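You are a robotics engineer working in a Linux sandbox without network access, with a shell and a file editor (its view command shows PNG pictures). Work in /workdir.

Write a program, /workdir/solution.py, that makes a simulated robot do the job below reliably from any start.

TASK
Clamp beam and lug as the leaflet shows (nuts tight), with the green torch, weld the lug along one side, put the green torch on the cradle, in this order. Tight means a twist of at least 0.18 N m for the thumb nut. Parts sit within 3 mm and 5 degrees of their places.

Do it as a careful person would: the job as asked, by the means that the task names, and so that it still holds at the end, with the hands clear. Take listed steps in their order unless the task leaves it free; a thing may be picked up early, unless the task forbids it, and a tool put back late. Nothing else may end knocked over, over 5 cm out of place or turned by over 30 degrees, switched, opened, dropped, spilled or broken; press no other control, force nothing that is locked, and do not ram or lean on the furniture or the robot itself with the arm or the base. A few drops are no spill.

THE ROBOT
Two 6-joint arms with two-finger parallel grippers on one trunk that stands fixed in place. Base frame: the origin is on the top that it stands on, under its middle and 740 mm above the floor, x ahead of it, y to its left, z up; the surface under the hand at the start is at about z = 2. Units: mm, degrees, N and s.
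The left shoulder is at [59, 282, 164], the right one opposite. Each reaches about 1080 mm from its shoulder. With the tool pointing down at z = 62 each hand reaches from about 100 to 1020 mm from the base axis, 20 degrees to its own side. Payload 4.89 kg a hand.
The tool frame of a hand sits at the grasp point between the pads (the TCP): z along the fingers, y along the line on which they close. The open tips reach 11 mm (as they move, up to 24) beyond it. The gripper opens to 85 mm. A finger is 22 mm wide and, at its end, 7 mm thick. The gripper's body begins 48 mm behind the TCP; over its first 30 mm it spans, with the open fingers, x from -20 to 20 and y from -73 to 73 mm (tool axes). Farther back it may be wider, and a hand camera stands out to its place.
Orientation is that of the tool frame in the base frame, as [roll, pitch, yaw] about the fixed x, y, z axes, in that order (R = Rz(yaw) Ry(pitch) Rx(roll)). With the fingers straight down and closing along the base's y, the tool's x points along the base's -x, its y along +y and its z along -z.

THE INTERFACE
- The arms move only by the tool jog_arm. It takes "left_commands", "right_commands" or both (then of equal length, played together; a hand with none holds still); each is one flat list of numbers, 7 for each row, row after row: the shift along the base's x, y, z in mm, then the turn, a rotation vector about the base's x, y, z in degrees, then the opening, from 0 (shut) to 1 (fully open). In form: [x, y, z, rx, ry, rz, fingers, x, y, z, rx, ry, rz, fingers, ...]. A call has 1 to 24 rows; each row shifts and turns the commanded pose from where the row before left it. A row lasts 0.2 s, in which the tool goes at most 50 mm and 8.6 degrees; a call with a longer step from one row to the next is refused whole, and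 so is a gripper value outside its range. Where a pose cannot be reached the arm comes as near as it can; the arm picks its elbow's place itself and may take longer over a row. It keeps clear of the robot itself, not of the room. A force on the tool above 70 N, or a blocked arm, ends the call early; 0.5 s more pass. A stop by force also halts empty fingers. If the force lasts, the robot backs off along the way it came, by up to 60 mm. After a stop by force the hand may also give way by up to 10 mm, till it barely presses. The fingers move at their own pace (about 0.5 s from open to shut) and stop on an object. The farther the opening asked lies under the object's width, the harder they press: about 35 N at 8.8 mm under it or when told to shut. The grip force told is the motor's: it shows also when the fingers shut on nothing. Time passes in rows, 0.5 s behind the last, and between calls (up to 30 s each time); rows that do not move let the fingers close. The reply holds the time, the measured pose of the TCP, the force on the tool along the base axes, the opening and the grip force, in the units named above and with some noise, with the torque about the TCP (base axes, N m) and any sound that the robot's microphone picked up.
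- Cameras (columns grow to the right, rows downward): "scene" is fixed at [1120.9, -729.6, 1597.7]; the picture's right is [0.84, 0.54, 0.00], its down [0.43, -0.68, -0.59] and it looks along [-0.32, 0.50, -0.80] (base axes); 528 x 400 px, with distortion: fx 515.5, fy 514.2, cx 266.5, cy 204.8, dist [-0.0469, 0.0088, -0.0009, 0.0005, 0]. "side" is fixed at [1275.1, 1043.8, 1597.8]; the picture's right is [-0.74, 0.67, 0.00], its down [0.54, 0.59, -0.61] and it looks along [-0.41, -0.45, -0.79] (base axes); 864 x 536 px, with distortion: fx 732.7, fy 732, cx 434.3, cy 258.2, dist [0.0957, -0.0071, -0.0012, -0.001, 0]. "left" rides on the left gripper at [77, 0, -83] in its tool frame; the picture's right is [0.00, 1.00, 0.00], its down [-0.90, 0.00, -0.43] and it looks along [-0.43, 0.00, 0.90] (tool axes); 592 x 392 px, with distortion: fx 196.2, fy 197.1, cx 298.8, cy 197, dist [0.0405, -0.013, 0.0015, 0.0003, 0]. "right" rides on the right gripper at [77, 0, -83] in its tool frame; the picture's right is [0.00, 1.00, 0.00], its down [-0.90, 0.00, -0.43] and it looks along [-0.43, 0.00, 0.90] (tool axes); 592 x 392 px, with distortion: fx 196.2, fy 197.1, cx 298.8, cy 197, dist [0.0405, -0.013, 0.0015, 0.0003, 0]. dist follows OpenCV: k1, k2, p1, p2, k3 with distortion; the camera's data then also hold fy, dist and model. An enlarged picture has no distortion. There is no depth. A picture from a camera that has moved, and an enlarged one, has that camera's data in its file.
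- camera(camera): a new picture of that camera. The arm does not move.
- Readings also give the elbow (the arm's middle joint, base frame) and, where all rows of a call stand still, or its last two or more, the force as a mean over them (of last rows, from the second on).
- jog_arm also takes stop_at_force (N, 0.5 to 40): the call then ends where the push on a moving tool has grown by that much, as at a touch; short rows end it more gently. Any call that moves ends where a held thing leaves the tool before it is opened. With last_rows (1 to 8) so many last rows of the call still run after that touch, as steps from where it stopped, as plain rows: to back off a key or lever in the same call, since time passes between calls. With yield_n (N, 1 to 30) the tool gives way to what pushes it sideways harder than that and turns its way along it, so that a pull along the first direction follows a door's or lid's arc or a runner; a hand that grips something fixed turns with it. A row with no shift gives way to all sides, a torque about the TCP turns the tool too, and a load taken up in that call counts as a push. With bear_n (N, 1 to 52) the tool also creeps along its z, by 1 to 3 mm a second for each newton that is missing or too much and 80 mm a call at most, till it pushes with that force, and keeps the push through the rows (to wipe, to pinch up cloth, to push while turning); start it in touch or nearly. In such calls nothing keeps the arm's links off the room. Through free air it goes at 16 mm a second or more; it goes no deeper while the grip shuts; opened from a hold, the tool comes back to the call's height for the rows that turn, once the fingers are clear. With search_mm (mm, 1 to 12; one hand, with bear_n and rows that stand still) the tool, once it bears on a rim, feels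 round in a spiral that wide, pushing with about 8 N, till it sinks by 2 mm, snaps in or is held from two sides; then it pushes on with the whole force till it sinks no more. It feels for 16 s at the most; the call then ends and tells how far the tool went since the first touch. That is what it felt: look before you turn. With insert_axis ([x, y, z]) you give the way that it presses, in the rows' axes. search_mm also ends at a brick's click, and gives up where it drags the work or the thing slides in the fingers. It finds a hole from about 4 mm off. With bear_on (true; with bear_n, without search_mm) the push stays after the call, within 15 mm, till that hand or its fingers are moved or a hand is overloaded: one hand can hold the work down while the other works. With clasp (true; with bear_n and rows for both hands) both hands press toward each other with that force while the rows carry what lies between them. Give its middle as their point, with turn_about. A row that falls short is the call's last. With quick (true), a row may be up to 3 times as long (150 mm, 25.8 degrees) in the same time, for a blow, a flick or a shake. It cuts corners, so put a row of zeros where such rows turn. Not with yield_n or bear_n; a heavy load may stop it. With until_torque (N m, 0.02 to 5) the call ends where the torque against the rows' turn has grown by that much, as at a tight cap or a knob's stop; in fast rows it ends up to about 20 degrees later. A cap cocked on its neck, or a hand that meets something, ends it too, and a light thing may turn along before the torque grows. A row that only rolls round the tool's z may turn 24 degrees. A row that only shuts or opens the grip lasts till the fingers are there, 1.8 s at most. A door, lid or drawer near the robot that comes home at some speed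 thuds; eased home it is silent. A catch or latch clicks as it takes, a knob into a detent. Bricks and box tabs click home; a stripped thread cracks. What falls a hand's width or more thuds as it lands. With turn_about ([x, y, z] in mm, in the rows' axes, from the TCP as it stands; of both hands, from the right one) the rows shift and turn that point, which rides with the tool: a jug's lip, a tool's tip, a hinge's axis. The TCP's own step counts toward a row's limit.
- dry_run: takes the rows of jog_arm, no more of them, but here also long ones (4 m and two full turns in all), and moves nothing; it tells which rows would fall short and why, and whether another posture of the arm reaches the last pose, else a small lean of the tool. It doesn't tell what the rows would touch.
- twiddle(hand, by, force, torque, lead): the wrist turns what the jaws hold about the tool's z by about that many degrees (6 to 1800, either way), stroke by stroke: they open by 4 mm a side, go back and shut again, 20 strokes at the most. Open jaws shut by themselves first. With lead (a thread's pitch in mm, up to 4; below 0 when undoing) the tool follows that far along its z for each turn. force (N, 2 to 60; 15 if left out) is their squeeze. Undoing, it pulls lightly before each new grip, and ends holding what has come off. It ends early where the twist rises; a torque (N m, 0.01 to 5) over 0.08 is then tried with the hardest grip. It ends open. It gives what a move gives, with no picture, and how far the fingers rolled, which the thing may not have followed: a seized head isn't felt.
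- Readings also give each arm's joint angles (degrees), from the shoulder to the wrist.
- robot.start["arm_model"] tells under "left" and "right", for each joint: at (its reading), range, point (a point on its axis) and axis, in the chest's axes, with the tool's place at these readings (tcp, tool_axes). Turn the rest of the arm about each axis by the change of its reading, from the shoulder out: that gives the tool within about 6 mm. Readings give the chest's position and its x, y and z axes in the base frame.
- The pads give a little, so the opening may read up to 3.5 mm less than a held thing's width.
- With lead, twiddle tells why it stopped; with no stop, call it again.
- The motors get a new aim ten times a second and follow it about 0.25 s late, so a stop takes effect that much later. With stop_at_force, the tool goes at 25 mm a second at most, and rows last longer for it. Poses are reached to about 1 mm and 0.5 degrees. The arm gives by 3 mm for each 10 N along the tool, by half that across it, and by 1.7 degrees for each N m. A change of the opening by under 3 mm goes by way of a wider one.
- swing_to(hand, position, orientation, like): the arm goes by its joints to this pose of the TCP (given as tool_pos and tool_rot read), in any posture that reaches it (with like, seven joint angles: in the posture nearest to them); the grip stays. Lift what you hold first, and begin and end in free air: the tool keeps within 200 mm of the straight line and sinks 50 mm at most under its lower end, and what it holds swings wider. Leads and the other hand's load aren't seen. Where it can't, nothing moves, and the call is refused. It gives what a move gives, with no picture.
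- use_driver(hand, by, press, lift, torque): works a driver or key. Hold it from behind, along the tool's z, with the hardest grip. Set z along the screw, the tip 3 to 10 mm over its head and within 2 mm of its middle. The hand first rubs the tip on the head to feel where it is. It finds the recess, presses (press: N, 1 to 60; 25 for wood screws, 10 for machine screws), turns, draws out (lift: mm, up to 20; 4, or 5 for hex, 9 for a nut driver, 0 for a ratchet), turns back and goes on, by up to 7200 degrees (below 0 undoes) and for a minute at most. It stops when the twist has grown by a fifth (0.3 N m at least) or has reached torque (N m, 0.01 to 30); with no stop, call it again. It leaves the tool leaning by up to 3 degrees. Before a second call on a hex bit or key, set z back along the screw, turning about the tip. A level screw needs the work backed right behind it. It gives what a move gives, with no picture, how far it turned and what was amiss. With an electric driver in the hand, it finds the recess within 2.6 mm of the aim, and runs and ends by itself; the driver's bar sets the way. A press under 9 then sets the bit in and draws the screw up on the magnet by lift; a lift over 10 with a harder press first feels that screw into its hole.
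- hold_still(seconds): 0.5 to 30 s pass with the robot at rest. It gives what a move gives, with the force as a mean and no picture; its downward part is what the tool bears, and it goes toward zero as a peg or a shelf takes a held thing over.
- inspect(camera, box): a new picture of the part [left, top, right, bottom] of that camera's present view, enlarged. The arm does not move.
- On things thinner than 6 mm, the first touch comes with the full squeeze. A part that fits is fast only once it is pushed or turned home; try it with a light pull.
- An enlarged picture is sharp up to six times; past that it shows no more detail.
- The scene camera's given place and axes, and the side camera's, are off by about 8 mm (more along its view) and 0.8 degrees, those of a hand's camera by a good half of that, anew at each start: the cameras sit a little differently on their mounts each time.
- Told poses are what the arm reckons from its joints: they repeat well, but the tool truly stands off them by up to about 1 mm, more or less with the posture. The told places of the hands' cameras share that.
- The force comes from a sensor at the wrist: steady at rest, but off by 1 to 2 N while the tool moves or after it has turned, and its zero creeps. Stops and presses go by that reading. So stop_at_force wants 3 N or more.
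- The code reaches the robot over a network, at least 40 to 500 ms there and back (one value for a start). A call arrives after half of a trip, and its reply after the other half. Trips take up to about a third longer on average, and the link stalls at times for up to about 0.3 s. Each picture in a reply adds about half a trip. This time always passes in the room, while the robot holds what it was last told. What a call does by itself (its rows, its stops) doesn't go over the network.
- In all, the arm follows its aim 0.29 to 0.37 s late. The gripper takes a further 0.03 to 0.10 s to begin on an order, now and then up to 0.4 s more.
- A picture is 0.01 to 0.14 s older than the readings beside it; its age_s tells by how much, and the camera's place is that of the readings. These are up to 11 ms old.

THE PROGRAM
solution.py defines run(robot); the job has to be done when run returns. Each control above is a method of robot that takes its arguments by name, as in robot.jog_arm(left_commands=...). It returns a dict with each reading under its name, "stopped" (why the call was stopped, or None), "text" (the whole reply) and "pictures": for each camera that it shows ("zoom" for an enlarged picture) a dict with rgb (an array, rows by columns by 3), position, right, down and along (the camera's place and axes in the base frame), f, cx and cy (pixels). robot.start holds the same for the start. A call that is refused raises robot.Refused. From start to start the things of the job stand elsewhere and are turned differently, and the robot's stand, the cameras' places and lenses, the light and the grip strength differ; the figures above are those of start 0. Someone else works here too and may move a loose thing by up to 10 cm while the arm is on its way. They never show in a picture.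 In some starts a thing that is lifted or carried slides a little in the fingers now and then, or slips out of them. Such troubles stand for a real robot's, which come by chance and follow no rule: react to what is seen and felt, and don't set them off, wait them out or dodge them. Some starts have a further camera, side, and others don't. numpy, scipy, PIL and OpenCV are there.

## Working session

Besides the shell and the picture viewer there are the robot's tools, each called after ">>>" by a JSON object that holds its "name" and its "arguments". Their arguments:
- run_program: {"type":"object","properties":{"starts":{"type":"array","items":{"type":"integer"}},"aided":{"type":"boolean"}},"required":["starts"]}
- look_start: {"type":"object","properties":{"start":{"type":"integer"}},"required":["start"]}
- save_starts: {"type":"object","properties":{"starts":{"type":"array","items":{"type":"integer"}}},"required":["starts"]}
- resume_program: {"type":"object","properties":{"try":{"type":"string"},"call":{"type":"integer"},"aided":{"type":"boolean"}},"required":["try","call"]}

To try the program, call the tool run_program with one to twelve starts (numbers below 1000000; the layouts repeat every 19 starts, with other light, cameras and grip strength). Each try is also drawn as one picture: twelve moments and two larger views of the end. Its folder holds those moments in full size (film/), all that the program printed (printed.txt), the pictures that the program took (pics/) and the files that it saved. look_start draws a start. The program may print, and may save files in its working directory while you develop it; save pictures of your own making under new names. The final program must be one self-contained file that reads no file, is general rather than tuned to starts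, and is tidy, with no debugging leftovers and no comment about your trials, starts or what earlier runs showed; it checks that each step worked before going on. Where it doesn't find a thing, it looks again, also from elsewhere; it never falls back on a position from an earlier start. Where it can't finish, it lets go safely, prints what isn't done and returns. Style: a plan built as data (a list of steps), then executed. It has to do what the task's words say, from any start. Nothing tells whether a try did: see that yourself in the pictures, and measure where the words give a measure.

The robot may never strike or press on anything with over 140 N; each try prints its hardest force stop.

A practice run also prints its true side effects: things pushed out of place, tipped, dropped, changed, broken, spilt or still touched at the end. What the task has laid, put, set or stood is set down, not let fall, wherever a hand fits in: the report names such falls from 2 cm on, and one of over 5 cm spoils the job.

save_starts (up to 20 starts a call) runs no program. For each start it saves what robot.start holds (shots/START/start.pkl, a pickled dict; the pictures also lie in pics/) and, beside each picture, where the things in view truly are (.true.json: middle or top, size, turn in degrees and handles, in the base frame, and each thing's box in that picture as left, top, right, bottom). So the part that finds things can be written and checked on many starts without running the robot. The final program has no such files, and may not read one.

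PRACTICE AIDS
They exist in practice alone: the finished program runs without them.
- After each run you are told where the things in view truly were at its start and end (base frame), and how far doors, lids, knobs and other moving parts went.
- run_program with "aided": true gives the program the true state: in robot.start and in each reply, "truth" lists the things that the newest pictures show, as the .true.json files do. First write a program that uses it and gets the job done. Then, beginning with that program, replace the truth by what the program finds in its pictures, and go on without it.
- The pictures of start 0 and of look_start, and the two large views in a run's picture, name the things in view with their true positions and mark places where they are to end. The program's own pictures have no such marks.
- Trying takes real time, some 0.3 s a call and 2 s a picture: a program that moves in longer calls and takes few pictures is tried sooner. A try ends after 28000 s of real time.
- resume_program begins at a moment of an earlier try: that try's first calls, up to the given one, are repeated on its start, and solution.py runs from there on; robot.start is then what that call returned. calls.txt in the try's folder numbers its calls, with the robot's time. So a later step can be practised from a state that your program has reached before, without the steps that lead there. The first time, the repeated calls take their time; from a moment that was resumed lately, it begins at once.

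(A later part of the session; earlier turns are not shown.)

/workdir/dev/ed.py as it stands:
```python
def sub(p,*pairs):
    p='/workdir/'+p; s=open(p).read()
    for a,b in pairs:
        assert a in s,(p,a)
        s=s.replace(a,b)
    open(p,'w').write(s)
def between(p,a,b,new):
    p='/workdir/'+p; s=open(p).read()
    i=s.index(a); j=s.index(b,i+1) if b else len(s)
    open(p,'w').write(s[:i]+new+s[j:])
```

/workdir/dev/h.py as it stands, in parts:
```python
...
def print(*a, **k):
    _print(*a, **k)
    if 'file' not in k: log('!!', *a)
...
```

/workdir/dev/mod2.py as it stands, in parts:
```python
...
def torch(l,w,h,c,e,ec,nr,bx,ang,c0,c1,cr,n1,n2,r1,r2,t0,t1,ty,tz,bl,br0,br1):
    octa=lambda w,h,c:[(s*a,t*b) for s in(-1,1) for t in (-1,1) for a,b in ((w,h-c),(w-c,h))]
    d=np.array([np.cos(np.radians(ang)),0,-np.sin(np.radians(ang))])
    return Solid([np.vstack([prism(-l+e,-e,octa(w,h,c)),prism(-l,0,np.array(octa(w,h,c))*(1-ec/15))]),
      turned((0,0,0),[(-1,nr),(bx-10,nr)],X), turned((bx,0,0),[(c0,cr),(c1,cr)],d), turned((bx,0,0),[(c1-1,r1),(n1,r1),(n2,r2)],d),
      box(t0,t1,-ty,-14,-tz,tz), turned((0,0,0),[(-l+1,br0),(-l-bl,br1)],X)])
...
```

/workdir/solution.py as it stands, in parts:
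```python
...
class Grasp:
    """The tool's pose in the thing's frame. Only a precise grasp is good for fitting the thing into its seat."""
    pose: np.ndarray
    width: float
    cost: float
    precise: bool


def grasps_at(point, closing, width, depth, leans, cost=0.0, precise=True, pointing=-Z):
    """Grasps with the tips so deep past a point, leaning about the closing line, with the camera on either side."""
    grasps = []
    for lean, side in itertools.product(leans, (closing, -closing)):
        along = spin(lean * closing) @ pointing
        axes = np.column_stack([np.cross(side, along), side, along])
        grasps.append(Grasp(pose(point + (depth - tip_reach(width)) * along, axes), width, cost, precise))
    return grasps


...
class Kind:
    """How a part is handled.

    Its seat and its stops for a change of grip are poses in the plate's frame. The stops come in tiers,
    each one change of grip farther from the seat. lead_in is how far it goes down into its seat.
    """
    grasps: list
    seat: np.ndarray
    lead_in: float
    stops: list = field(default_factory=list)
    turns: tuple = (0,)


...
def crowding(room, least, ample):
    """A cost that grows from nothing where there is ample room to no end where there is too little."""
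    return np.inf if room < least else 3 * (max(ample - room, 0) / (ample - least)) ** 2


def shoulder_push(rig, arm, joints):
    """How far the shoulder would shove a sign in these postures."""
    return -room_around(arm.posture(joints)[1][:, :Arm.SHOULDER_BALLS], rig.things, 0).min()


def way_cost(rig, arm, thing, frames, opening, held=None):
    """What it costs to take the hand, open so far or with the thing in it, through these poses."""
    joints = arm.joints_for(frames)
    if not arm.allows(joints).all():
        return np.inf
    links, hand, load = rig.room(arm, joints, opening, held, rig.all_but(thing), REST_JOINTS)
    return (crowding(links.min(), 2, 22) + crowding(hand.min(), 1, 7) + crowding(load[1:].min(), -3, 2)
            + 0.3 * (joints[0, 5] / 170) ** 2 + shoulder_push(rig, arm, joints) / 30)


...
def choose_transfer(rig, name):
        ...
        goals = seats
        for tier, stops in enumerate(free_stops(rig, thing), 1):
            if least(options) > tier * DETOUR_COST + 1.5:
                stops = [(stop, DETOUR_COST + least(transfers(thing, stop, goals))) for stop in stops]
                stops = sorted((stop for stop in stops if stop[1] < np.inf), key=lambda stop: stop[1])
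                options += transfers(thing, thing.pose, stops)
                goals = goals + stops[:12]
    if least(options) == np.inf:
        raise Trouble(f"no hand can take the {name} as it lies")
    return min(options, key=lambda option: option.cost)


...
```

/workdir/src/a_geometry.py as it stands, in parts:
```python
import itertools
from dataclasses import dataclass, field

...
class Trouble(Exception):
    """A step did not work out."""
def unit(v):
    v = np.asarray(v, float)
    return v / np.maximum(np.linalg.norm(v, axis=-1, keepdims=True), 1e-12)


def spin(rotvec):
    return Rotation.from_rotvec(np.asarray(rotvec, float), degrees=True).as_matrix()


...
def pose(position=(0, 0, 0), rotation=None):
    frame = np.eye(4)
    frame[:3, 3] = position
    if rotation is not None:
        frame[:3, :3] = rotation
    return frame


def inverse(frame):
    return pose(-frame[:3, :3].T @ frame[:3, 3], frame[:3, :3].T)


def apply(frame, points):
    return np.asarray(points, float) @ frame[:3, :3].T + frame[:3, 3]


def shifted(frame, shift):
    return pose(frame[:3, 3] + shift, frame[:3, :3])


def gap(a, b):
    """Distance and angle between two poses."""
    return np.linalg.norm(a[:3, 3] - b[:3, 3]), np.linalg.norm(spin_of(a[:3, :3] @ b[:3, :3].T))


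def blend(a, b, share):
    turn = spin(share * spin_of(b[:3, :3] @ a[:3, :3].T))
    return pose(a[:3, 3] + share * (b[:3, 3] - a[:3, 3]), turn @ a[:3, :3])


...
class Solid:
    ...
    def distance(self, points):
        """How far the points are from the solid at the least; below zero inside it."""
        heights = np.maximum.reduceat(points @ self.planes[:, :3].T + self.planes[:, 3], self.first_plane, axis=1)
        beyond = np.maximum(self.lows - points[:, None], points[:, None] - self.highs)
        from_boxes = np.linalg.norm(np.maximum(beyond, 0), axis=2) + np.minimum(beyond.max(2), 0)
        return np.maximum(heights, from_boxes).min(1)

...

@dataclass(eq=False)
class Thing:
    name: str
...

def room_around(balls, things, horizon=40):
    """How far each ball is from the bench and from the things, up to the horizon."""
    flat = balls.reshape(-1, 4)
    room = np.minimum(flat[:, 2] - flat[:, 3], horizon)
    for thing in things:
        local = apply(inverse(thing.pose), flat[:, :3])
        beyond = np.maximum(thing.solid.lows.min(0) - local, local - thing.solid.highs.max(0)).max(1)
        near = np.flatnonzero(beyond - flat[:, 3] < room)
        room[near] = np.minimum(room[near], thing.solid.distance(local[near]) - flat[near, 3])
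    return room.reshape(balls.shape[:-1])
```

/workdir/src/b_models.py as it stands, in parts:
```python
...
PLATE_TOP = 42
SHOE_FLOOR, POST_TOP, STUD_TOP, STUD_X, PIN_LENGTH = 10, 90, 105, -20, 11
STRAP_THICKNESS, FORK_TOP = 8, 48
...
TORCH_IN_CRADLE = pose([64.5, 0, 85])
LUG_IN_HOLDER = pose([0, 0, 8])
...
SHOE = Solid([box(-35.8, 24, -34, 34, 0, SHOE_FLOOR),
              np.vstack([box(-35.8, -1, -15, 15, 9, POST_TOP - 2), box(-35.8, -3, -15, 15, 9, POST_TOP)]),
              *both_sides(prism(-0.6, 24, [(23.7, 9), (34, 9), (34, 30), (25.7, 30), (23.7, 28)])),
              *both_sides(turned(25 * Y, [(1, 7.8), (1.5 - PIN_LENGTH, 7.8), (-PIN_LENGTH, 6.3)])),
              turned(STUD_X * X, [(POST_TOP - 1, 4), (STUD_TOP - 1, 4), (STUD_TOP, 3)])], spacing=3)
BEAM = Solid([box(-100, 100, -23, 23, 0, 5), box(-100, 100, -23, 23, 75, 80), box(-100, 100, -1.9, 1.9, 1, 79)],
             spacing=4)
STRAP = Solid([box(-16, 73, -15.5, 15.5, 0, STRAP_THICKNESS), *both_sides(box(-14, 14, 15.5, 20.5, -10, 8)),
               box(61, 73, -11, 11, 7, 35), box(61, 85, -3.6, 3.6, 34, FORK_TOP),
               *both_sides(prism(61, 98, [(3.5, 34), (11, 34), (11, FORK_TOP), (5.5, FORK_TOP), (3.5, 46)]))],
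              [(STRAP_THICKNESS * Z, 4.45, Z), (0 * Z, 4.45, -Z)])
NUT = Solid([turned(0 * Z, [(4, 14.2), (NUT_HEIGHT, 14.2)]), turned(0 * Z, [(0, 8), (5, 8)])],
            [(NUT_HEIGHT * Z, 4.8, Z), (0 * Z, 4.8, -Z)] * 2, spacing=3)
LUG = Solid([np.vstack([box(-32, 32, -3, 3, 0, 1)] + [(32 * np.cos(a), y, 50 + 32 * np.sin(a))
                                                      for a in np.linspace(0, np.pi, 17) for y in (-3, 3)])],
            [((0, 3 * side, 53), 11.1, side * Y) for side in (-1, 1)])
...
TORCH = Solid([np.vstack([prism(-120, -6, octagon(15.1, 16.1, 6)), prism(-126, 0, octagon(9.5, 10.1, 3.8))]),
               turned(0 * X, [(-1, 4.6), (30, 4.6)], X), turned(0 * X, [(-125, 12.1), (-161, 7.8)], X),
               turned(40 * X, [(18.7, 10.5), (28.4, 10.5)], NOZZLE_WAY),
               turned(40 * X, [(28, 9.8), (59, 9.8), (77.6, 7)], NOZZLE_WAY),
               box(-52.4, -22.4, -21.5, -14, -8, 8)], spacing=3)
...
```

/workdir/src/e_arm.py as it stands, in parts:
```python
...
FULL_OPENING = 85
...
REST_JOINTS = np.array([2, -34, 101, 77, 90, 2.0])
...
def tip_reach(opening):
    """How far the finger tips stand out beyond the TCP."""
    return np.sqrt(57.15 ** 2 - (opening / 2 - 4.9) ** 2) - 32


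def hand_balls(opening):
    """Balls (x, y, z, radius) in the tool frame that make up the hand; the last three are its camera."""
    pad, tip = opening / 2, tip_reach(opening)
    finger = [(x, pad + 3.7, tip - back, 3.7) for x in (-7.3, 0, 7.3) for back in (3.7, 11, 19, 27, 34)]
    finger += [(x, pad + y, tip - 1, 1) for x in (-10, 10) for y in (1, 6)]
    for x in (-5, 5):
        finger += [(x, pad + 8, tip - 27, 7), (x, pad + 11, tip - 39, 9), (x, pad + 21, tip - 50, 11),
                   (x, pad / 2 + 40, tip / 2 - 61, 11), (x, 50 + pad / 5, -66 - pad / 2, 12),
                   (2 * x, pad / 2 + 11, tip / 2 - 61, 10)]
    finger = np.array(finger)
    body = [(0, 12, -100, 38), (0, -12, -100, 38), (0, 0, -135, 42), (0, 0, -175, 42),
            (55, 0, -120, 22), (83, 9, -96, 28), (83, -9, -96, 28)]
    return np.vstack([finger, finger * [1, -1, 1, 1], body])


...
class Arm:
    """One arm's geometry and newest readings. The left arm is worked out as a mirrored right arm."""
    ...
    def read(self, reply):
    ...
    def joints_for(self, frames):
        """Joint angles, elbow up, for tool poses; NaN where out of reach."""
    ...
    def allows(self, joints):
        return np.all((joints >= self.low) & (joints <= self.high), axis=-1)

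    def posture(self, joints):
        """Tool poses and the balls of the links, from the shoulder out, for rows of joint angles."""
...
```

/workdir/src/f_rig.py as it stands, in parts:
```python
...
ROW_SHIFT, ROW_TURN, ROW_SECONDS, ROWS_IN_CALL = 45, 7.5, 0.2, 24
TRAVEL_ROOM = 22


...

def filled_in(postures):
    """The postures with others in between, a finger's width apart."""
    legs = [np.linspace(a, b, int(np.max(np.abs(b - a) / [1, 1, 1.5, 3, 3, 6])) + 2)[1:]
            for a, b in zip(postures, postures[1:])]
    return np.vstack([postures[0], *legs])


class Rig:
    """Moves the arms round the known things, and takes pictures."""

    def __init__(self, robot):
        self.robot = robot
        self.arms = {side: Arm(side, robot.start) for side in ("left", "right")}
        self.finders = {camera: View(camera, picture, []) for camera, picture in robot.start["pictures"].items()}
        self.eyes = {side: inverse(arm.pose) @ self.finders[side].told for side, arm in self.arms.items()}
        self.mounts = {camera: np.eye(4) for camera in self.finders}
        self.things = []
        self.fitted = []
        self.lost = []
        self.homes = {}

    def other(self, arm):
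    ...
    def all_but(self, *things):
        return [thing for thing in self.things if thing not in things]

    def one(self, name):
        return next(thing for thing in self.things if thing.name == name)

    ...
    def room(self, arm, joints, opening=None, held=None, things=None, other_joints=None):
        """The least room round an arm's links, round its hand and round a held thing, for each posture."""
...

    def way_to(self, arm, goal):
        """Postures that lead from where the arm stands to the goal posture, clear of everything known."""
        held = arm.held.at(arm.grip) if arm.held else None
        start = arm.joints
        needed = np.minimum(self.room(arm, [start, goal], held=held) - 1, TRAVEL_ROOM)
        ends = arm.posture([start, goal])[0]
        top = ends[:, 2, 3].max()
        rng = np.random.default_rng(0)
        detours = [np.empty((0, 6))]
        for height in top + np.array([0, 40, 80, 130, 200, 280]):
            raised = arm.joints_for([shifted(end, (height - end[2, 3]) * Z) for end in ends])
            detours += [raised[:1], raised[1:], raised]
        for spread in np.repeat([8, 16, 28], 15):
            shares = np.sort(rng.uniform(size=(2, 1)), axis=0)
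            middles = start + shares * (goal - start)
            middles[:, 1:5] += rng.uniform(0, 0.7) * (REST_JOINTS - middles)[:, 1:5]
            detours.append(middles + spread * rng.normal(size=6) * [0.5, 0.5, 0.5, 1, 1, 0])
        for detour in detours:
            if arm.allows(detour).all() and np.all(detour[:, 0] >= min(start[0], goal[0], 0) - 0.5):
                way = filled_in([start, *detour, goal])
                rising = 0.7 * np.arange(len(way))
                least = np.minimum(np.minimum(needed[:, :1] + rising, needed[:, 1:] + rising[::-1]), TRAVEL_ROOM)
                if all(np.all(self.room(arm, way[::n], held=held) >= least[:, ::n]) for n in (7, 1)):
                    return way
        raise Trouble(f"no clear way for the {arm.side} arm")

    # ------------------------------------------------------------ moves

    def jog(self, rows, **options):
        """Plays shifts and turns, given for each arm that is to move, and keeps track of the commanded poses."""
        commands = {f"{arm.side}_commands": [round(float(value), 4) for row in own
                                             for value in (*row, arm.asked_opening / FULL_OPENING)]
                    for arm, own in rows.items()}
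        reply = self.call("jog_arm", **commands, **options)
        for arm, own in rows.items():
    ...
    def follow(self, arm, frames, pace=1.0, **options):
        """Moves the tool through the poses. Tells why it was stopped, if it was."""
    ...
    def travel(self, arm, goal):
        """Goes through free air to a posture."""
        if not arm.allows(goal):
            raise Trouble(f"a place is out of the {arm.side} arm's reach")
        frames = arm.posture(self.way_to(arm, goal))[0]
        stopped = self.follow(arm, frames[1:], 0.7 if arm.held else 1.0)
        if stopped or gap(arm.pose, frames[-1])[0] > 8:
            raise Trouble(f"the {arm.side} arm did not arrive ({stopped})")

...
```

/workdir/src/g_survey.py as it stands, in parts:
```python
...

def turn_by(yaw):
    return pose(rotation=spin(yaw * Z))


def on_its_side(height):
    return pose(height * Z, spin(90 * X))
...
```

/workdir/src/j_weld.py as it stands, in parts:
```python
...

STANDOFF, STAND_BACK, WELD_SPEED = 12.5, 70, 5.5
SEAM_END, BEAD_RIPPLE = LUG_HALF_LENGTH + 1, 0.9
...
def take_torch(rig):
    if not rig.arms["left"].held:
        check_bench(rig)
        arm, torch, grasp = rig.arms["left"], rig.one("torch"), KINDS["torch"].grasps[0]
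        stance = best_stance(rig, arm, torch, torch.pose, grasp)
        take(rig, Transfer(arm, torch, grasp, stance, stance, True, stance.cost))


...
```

```bash
cd /workdir && cp -r src /tmp/src_v013 && cat > src/h_grasps.py <<'E'


# ---------------------------------------------------------------- choosing arm, grasp and place

APPROACH = pose(-70 * Z)
ALL_ROUND = range(-180, 180, 15)
STOP_COST, FAILURE_COST, MOST_LEAN, STOP_ROOM = 4, 2.5, 93, 10


@dataclass
class Grasp:
    """The tool's pose in the thing's frame. Only a precise grasp is good for fitting the thing into its seat."""
    pose: np.ndarray
    width: float
    cost: float
    precise: bool


@dataclass
class Place:
    """Where a thing lies or may be put. lead_in is how far it goes down into what holds it there."""
    pose: np.ndarray
    lead_in: float = 0
    is_seat: bool = False


@dataclass
class Kind:
    """How a part is handled.

    Its seat, and the stops where it is put down for a change of grip, are given in the plate's frame.
    turns are those that leave it the same.
    """
    grasps: list
    seat: Place
    stops: list
    turns: tuple = (np.eye(4),)


def grasps_at(point, closing, width, depth, leans, cost=0.0, precise=False, pointing=-Z):
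    """Grasps with the tips so deep past a point, leaning about the closing line, with the camera on either side."""
    grasps = []
    for lean, side in itertools.product(leans, (closing, -closing)):
        along = spin(lean * closing) @ pointing
        axes = np.column_stack([np.cross(side, along), side, along])
        grasps.append(Grasp(pose(point + (depth - tip_reach(width)) * along, axes), width, cost, precise))
    return grasps


def either_way(*leans):
    return sorted({sign * lean for lean in leans for sign in (1, -1)})


def stops_at(spots, solid, downs, yaws=range(0, 360, 45)):
    return [Place(pose(spot) @ turn_by(yaw) @ rest)
            for rest in [resting(solid, down) for down in downs] for spot in spots for yaw in yaws]


BEAM_TOP = PLATE_TOP + POST_TOP
ON_PLATE = [(x, 0, PLATE_TOP) for x in (-100, 0, 100)]
BESIDE_PLATE = [(x, y, 0) for x in (-170, -85, 0, 85, 170) for y in (-170, 170)]
OUTER_HOLES = [(x, y, PLATE_TOP) for x in (-150, 0, 150) for y in (-75, 75)]
KINDS = {
    "shoe": Kind(
        grasps_at((-18, 0, 66), Y, 30, 16, either_way(0, 15, 30), 0, True)
        + grasps_at((-13, 0, 62), Y, 30, 14, (35, 45, 55), 0.1, True)
        + grasps_at((-18, 0, 62), Y, 30, 14, (-45, -60), 0.1, True)
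        + grasps_at((-18.4, 0, 68), X, 34.8, 16, either_way(0, 20), 0.3, True)
        + grasps_at((-18.4, 0, 66), X, 34.8, 8, either_way(35, 45, 55), 0.5, True)
        + grasps_at((-13, 0, 56), Y, 30, 12, (70, 90, 105), 0.2)
        + grasps_at((-16, 0, 74), Y, 30, 10, ALL_ROUND, 0.6)
        + grasps_at((-18.4, 0, 55), X, 34.8, 7, ALL_ROUND, 0.6)
        + grasps_at((-18.4, 0, 74), X, 34.8, 1, ALL_ROUND, 1.2)
        + grasps_at((12, 0, 16), Y, 68, 10, ALL_ROUND, 0.5)
        + grasps_at((14, 0, 5), Z, 10, 8, either_way(0, 18), 0.6, pointing=-X)
        + [grasp for side in (1, -1) for grasp in
           grasps_at((19, 29 * side, 15), Z, 30, 4, side * np.arange(20, 130, 15), 1, pointing=-X)
           + grasps_at((-24, 27 * side, 5), Z, 10, 6, side * np.arange(60, 170, 15), 1, pointing=-X)],
        Place(pose([-100, 0, PLATE_TOP]), PIN_LENGTH),
        stops_at(ON_PLATE + BESIDE_PLATE, SHOE, RESTS["shoe"][:4])),
    "beam": Kind(
        grasps_at((0, 0, 77), Y, 46, 25, (0, 15, 30), 0, True)
        + grasps_at((0, 0, 77), Y, 46, 16, (40, 50), 0.5, True)
        + grasps_at((25, 0, 77), Y, 46, 20, either_way(0, 20, 40), 2)
        + grasps_at((0, 0, 40), Z, 80, 5, (0, 15, 30), 0.5, pointing=-Y)
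        + grasps_at((0, 0, 40), Z, 80, -5, (40, 50), 0.5, pointing=-Y)
        + grasps_at((0, 13, 77.5), Z, 5, 8, (0,), 3, pointing=-Y)
        + grasps_at((0, 13, 77.5), Z, 5, 4, (30,), 3, pointing=-Y),
        Place(pose((PLATE_TOP + SHOE_FLOOR) * Z), 80),
        stops_at(BESIDE_PLATE + ON_PLATE[1:2], BEAM, RESTS["beam"], range(0, 180, 30)),
        tuple(pose(40 * Z, spin(180 * axis)) @ pose(-40 * Z) for axis in (0 * X, X, Y, Z))),
    "strap": Kind(
        grasps_at((0, 0, 3), Y, 41, 9, (0,), 0, True)
        + grasps_at((0, 0, 3), Y, 41, 7, either_way(10), 0.1, True)
        + grasps_at((0, 0, 3), Y, 41, 5, either_way(25), 0.8, True)
        + grasps_at((72, 0, 38), Y, 22, 14, either_way(0, 20, 40), 0.5)
        + grasps_at((74, 0, 41), Y, 22, 4, ALL_ROUND, 0.9)
        + grasps_at((0, 0, -1), Y, 41, 5, ALL_ROUND, 1.2)
        + grasps_at((38, 0, 4), Y, 31, 6, ALL_ROUND, 0.9)
        + [grasp for side in (1, -1) for grasp in
           grasps_at((79.5, -7 * side, 41), X, 37, 7, side * np.arange(30, 160, 15), 1)
           + grasps_at((67, -4 * side, 21), X, 12, 7, (90 * side,), 1)
           + grasps_at((38, 6 * side, 4), Z, 8, 10, side * np.arange(-130, -40, 20), 0.5, pointing=X)],
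        Place(pose([STUD_X - 100, 0, BEAM_TOP]), STUD_TOP - POST_TOP),
        stops_at(BESIDE_PLATE, STRAP, RESTS["strap"])),
    "nut": Kind(
        grasps_at((0, 0, 10.5), Y, 29, 6, (0,), 0, True)[:1]
        + grasps_at((0, 0, 12), Y, 29, 3, (15, 25, 35), 0.5)
        + grasps_at((0, 0, 14), Y, 29, 6.5, (45,), 0.5)
        + grasps_at((0, 0, 10.5), Y, 29, 5, (70, 90, 110, 180), 0.5)
        + grasps_at((0, 0, 3), Y, 29, 6.5, (135, 155), 0.5),
        Place(pose([STUD_X - 100, 0, PLATE_TOP + STUD_TOP])),
        stops_at(BESIDE_PLATE, NUT, (-Z, Z), (0,)) + stops_at(OUTER_HOLES, NUT, (X,)),
        tuple(turn_by(yaw) for yaw in range(0, 360, 20))),
    "lug": Kind(
        grasps_at((0, 0, 68), Y, 6, 16, either_way(0, 15, 30, 42), 0, True)
        + grasps_at((0, 0, 26), X, 64, -8.6, (45,), 1)
        + grasps_at((0, 0, 34), X, 64, -4.4, (60,), 1)
        + grasps_at((0, 0, 38), X, 64, 1.7, (90,), 1)
        + grasps_at((0, 0, 42), X, 64, -4.4, (120,), 1)
        + grasps_at((20, 0, 50), Y, 6, 6, ALL_ROUND, 1)
        + grasps_at((18, 0, 14), Y, 6, 6, ALL_ROUND, 1),
        Place(pose(BEAM_TOP * Z), FORK_TOP),
        stops_at(BESIDE_PLATE, LUG, (Y,)),
        (np.eye(4), turn_by(180))),
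    "torch": Kind(
        grasps_at((-88, 0, 0), Y, 30.2, 14, (-29,), 0, True)[1:]
        + grasps_at((-75, 0, 0), Y, 30.2, 10, either_way(0, 20, 40), 0.5, True)
        + grasps_at((-75, 0, 0), Z, 32.2, 6, ALL_ROUND, 1, True, Y),
        Place(TORCH_IN_CRADLE, 20),
        []),
}


@dataclass
class Stance:
    """A hand at a thing, where the thing is or where it is to go."""
    cost: float
    place: Place = None
    opening: float = 0
    lift: np.ndarray = None


@dataclass
class Transfer:
    arm: Arm
    thing: Thing
    grasp: Grasp
    take: Stance
    leave: Stance
    cost: float


def crowding(room, least, ample):
    """A cost that grows from nothing where there is ample room to no end where there is too little."""
    return np.inf if room < least else 3 * (max(ample - room, 0) / (ample - least)) ** 2


def lean_cost(tools):
    lean = np.degrees(np.arccos(np.clip(-tools[..., 2, 2], -1, 1)))
    return np.where(lean > MOST_LEAN, np.inf, (lean / 45) ** 2 + np.maximum(lean - 60, 0) / 6)


def shoulder_push(rig, arm, joints):
    """How far the shoulder would shove a sign in these postures."""
    return -room_around(arm.posture(joints)[1][:, :Arm.SHOULDER_BALLS], rig.things, 0).min()


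def way_cost(rig, arm, thing, frames, opening, held=None):
    """What it costs to take the hand, open so far or with the thing in it, through these poses."""
    joints = arm.joints_for(frames)
    if not arm.allows(joints).all() or np.ptp(joints[:, 5]) > 90:
        return np.inf
    links, hand, load = rig.room(arm, joints, opening, held, rig.all_but(thing), REST_JOINTS)
    return (crowding(links.min(), 2, 22) + crowding(hand.min(), 1, 7) + crowding(load[1:].min(), -3, 2)
            + 0.3 * (joints[0, 5] / 170) ** 2 + shoulder_push(rig, arm, joints) / 30)


def fits_round(solid, grasp, opening):
    """Whether the hand, open so far, gets into a grasp without touching the thing itself."""
    balls = hand_balls(opening)
    return all(np.all(solid.distance(apply(grasp.pose, balls[:, :3] - back * Z)) > balls[:, 3] + 1.5)
               for back in (0, 10, 22, 36))


def best_stance(rig, arm, thing, place, grasp):
    held = thing.at(inverse(grasp.pose))
    openings = [opening for opening in np.minimum(grasp.width + np.array([18, 10]), FULL_OPENING)
                if fits_round(thing.solid, grasp, opening)]
    best = Stance(np.inf)
    for turn in KINDS[thing.name].turns:
        tool = place.pose @ turn @ grasp.pose
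        if lean_cost(tool) >= best.cost or not openings:
            continue
        way_in = [tool, blend(tool, tool @ APPROACH, 0.3), tool @ APPROACH]
        going_in = [way_cost(rig, arm, thing, way_in, opening) + 0.3 * k for k, opening in enumerate(openings)]
        if min(going_in) >= best.cost:
            continue
        lifts = [(place.lead_in + 40) * Z]
        if place.pose is thing.pose:
            lifts.append(10 * Z - 50 * unit(tool[:3, 2] * [1, 1, 0.2]))
        going_out = [way_cost(rig, arm, thing, [shifted(tool, share * lift) for share in (0, 0.3, 0.6, 1)],
                              grasp.width, held) + 3 * k for k, lift in enumerate(lifts)]
        failures = sum(arm is other and np.all(np.less(gap(tool, failed), (15, 20))) for other, failed in rig.failures)
        cost = lean_cost(tool) + max(min(going_in), min(going_out)) + FAILURE_COST * failures
        if cost < best.cost:
            best = Stance(cost, replace(place, pose=place.pose @ turn), openings[np.argmin(going_in)],
                          lifts[np.argmin(going_out)])
    return best


def least_costs(arm, kind, places):
    """What a stance costs at the least, for each place and grasp."""
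    frames = np.array([place.pose for place in places])[:, None] @ np.array(kind.turns)
    costs = []
    for grasp in kind.grasps:
        tools, balls = frames @ grasp.pose, hand_balls(grasp.width)
        above_bench = (tools[..., 2, :3] @ balls[:, :3].T - balls[:, 3]).min(2) + tools[..., 2, 3] > 1
        in_reach = arm.allows(arm.joints_for(tools)).reshape(above_bench.shape)
        costs.append(np.where(above_bench & in_reach, lean_cost(tools), np.inf).min(1))
    return np.transpose(costs)


def free_seats(rig, name):
    seat = KINDS[name].seat
    if name == "torch":
        return [Place(rig.homes[name], seat.lead_in, True)]
    frames = [rig.one("plate").pose @ turn_by(yaw) @ seat.pose for yaw in (0, 180)]
    return [Place(frame, seat.lead_in, True) for frame in frames
            if not any(thing.name == name and gap(thing.pose, frame)[0] < 30 for thing in rig.fitted)]


def free_stops(rig, thing):
    plate = rig.one("plate")
    points = np.pad(thing.solid.points[::4], ((0, 0), (0, 1)), constant_values=1)
    stops = []
    for stop in KINDS[thing.name].stops:
        balls = points @ (plate.pose @ stop.pose).T - [0, 0, 0, 1]
        if room_around(balls, rig.all_but(thing, plate), floor=-np.inf).min() > STOP_ROOM \
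                and room_around(balls + [0, 0, 2 * STOP_ROOM, 0], [plate]).min() > STOP_ROOM:
            stops.append(Place(plate.pose @ stop.pose))
    if thing.name == "lug":
        stops.append(Place(rig.one("holder").pose @ LUG_IN_HOLDER, 18))
    return stops


def first_transfer(rig, thing):
    """The first leg of the cheapest route to a seat, by way of up to three stops.

    Stances are worked out in full only as they come up on the route that looks best.
    """
    kind = KINDS[thing.name]
    seats = free_seats(rig, thing.name)
    at_seat = any(np.linalg.norm(thing.at(seat.pose).middle - thing.middle) < 60 for seat in seats)
    places = [Place(thing.pose, kind.seat.lead_in if at_seat else 15), *seats, *free_stops(rig, thing)]
    is_seat = np.array([place.is_seat for place in places])
    holds = list(itertools.product(rig.arms.values(), kind.grasps))
    costs = np.hstack([least_costs(arm, kind, places) for arm in rig.arms.values()])
    costs += [grasp.cost / 2 + 0.3 for _, grasp in holds]
    costs[np.ix_(is_seat, [not grasp.precise for _, grasp in holds])] = np.inf
    stances = {}
    while True:
        onward = np.where(is_seat, 0, np.inf)
        for _ in range(4):
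            arrivals = costs[1:] + onward[1:, None]
            legs = costs + arrivals.min(0)
            onward = np.where(is_seat, 0, STOP_COST + legs.min(1))
        if onward[0] == np.inf:
            return None
        route, at = [], 0
        while not is_seat[at]:
            hold = legs[at].argmin()
            route += [(at, hold), (1 + arrivals[:, hold].argmin(), hold)]
            at = route[-1][0]
        rough = [key for key in route if key not in stances]
        if not rough:
            arm, grasp = holds[route[0][1]]
            return Transfer(arm, thing, grasp, stances[route[0]], stances[route[1]], onward[0] - STOP_COST)
        for at, hold in rough:
            arm, grasp = holds[hold]
            stances[at, hold] = best_stance(rig, arm, thing, places[at], grasp)
            costs[at, hold] = stances[at, hold].cost + grasp.cost / 2


def choose_transfer(rig, name):
    """The best move for one of the loose parts of this name."""
    options = [first_transfer(rig, thing) for thing in rig.all_but(*rig.fitted) if thing.name == name]
    if not any(options):
        raise Trouble(f"no hand can take the {name} as it lies")
    return min(filter(None, options), key=lambda option: option.cost)
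E
cat > /tmp/e.py <<'E'
exec(open('/workdir/dev/ed.py').read())
sub('src/a_geometry.py',("import dataclass, field","import dataclass, replace"),
("def room_around(balls, things, horizon=40):","def room_around(balls, things, horizon=40, floor=0):"),
("np.minimum(flat[:, 2] - flat[:, 3], horizon)","np.minimum(flat[:, 2] - flat[:, 3] - floor, horizon)"),
("""        near = np.flatnonzero(beyond - flat[:, 3] < room)
        room[near] =""","""        near = np.flatnonzero(beyond - flat[:, 3] < room)
        if len(near):
            room[near] ="""),
("def gap(a, b):","""def turn_by(yaw):
    return pose(rotation=spin(yaw * Z))


def gap(a, b):"""),
("@dataclass(eq=False)\nclass Thing:",'''def resting(solid, down):
    """The pose in which a solid lies on the origin, on that face of its hull which looks most nearly this way."""
    faces = ConvexHull(solid.corners).equations
    face = faces[np.argmax(faces[:, :3] @ down)]
    turn = Rotation.align_vectors([-Z], [face[:3]])[0].as_matrix()
    return pose(np.append(-(turn @ solid.middle)[:2], -face[3]), turn)


@dataclass(eq=False)
class Thing:'''))
sub('src/g_survey.py',("""def turn_by(yaw):
    return pose(rotation=spin(yaw * Z))


""",""))
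sub('src/e_arm.py',("""        finger += [(x, pad + 8, tip - 27, 7), (x, pad + 11, tip - 39, 9), (x, pad + 21, tip - 50, 11),
                   (x, pad / 2 + 40, tip / 2 - 61, 11), (x, 50 + pad / 5, -66 - pad / 2, 12),
                   (2 * x, pad / 2 + 11, tip / 2 - 61, 10)]""","""        finger += [(x, pad + 7.5, tip - 17, 5), (x, pad + 10, tip - 27, 8), (x, pad + 14, tip - 39, 11),
                   (x, pad + 21, tip - 50, 11), (x, pad / 2 + 40, tip / 2 - 61, 11), (x, 50 + pad / 5, -66 - pad / 2, 12),
                   (2 * x, pad / 2 + 11, tip / 2 - 61, 10), (2 * x, 6, -58, 10)]"""))
between('src/f_rig.py','def filled_in','class Rig','''def strides(a, b):
    """How far apart two postures are, in steps that move the arm by about a finger's width."""
    return np.max(np.abs(b - a) / [1, 1, 1.5, 3, 3, 6], axis=-1)


def filled_in(postures):
    legs = [np.linspace(a, b, int(strides(a, b)) + 2)[1:] for a, b in zip(postures, postures[1:])]
    return np.vstack([postures[0], *legs])


def winding_way(start, goal, clear):
    """Grows clear branches from both ends till two of them meet, and cuts the corners that can be cut."""
    rng = np.random.default_rng(0)
    trees = [[start]], [[goal]]
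    for k in range(1500):
        own, other = trees[k % 2], trees[1 - k % 2]
        target = start + rng.uniform(size=6) * (goal - start) + rng.normal(size=6) * [8, 15, 20, 25, 25, 20]
        branch = min(own, key=lambda postures: strides(postures[-1], target))
        tip = branch[-1] + (target - branch[-1]) * min(1, rng.choice([2, 5, 12, 30]) / strides(branch[-1], target))
        if clear([branch[-1], tip]):
            own.append([*branch, tip])
            meeting = min(other, key=lambda postures: strides(postures[-1], tip))
            if clear([tip, meeting[-1]]):
                ahead, way = (own[-1] + meeting[::-1])[::-1 if k % 2 else 1], [start]
                while len(ahead) > 1:
                    ahead = ahead[next((n for n in range(len(ahead) - 1, 1, -1) if clear([way[-1], ahead[n]])), 1):]
                    way.append(ahead[0])
                return way
    return None


''')
between('src/f_rig.py','    def way_to','    # ------------------------------------------------------------ moves','''    def way_to(self, arm, goal, wanted_room):
        """Postures that lead from where the arm stands to the goal posture, clear of everything known."""
        held = arm.held.at(arm.grip) if arm.held else None
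        ends = np.array([arm.joints, goal])
        room_at_ends = self.room(arm, ends, held=held) - 1
        lowest, highest = np.minimum(ends.min(0), arm.low) - 0.5, np.maximum(ends.max(0), arm.high) + 0.5
        lowest[0] = min(*ends[:, 0], 0) - 0.5

        def clear(postures):
            if not np.all((postures >= lowest) & (postures <= highest)):
                return False
            way = filled_in(postures)
            rising = room_at_ends[:, None] + wanted_room / 30 * strides(way[:, None], ends)
            needed = np.minimum(rising.min(2), wanted_room)
            return all(np.all(self.room(arm, way[::n], held=held) >= needed[:, ::n]) for n in (-7, 1))

        frames = arm.posture(ends)[0]
        detours = [[]]
        for height in frames[:, 2, 3].max() + np.array([0, 40, 80, 130, 200, 280]):
            raised = arm.joints_for([shifted(frame, (height - frame[2, 3]) * Z) for frame in frames])
            detours += [raised[:1], raised[1:], raised]
        ways = ([ends[0], *detour, goal] for detour in detours)
        return next(filter(clear, ways), None) or winding_way(*ends, clear)

''')
sub('src/f_rig.py',("""        frames = arm.posture(self.way_to(arm, goal))[0]
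        stopped = self.follow(arm, frames[1:], 0.7 if arm.held else 1.0)
""","""        for wanted_room, pace in ((22, 0.7 if arm.held else 1), (8, 0.3)):
            way = self.way_to(arm, goal, wanted_room)
            if way:
                break
        else:
            raise Trouble(f"no clear way for the {arm.side} arm")
        frames = arm.posture(filled_in(way))[0]
        stopped = self.follow(arm, frames[1:], pace)
"""),("TRAVEL_ROOM = 22\n",""),("        self.lost = []\n","        self.lost = []\n        self.failures = []\n"))
sub('src/j_weld.py',("12.5, 70, 5.5","12.5, 40, 5.5"),("best_stance(rig, arm, torch, torch.pose, grasp)\n","""best_stance(rig, arm, torch, Place(torch.pose, KINDS["torch"].seat.lead_in), grasp)\n"""))
E
python /tmp/e.py; cat > /tmp/a.py <<'E'
for f in ('a_geometry','b_models'): exec(open(f'/workdir/src/{f}.py').read())
np.set_printoptions(precision=2,suppress=True)
rng=np.random.default_rng(0)
for n,s in dict(shoe=SHOE,strap=STRAP,nut=NUT,lug=LUG,torch=TORCH).items():
    P=rng.uniform(s.corners.min(0),s.corners.max(0),(200000,3)); com=P[s.distance(P)<0].mean(0)
    h=ConvexHull(s.corners); print(n,'com',com,'middle',s.middle)
    # basins by rolling downhill
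    D=unit(rng.normal(size=(1500,3))); V=s.corners[h.vertices]-com
    for step in np.geomspace(0.03,0.001,900):
        v=V[(D@V.T).argmax(1)]; g=v-(v*D).sum(1,keepdims=True)*D; D=unit(D-step*unit(g))
    left=np.ones(len(D),bool); out=[]
    while left.any():
        d=D[left][0]; m=left&(D@d>0.995); out.append((m.mean(),d,(V@d).max())); left&=~m
    for p,d,hh in sorted(out,key=lambda o:-o[0])[:9]: print('  %.2f'%p,d,'%.1f'%hh)
E
python /tmp/a.py
```

```text
shoe com [-12.1   -0.04  33.47] middle [-5.9  0.  47. ]
  0.24 [-1. -0.  0.] 23.7
  0.23 [-0.13 -0.96  0.23] 30.5
  0.21 [-0.13  0.96  0.23] 30.6
  0.19 [0.92 0.   0.4 ] 31.8
  0.10 [-0.35  0.   -0.94] 39.6
  0.04 [ 0.53 -0.   -0.85] 47.5
strap com [42.34 -0.01 14.45] middle [41.  0. 19.]
  0.28 [ 0.17 -0.   -0.99] 19.4
  0.25 [ 0.08 -0.99  0.06] 17.6
  0.24 [0.08 0.99 0.06] 17.7
  0.22 [-0.46  0.    0.89] 21.2
  0.00 [-0.03 -0.96  0.29] 19.6
  0.00 [0.02 0.98 0.19] 18.4
  0.00 [ 0.03 -0.99  0.16] 18.2
  0.00 [ 0.18  0.17 -0.97] 22.1
  0.00 [-0.3   0.64  0.71] 25.4
nut com [ 0.01 -0.01  9.73] middle [0.  0.  8.5]
  0.33 [ 0.  0. -1.] 9.7
  0.28 [0. 0. 1.] 7.3
  0.02 [-0.26 -0.97 -0.  ] 14.1
  0.02 [ 0.87  0.5  -0.  ] 14.1
  0.02 [0.71 0.71 0.  ] 14.1
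  0.02 [ 0.26 -0.97 -0.  ] 14.1
  0.02 [0.26 0.97 0.  ] 14.1
  0.02 [-0.26  0.97 -0.  ] 14.1
  0.02 [-0.71 -0.71  0.  ] 14.1
lug com [-0.03  0.   37.9 ] middle [ 0.  0. 41.]
  0.48 [-0.  1. -0.] 3.0
  0.45 [ 0. -1. -0.] 3.0
  0.03 [ 1. -0. -0.] 32.0
  0.02 [-1. -0. -0.] 32.0
  0.02 [ 0.  0. -1.] 37.9
  0.00 [0.1 0.  1. ] 43.9
  0.00 [-0.1 -0.   1. ] 43.9
torch com [-51.74  -0.38  -3.62] middle [-30.61  -3.2  -21.84]
  0.26 [ 0.  1. -0.] 15.5
  0.16 [-0.07 -0.88 -0.47] 20.8
  0.14 [ 0. -0.  1.] 19.8
  0.12 [-0. -1. -0.] 21.1
  0.11 [-0.   -0.55  0.84] 21.3
  0.06 [-0.2  -0.   -0.98] 26.4
  0.06 [-0.    0.71  0.71] 20.6
  0.01 [-0.    0.99 -0.13] 16.2
  0.01 [-0.06  0.9  -0.44] 20.8
```

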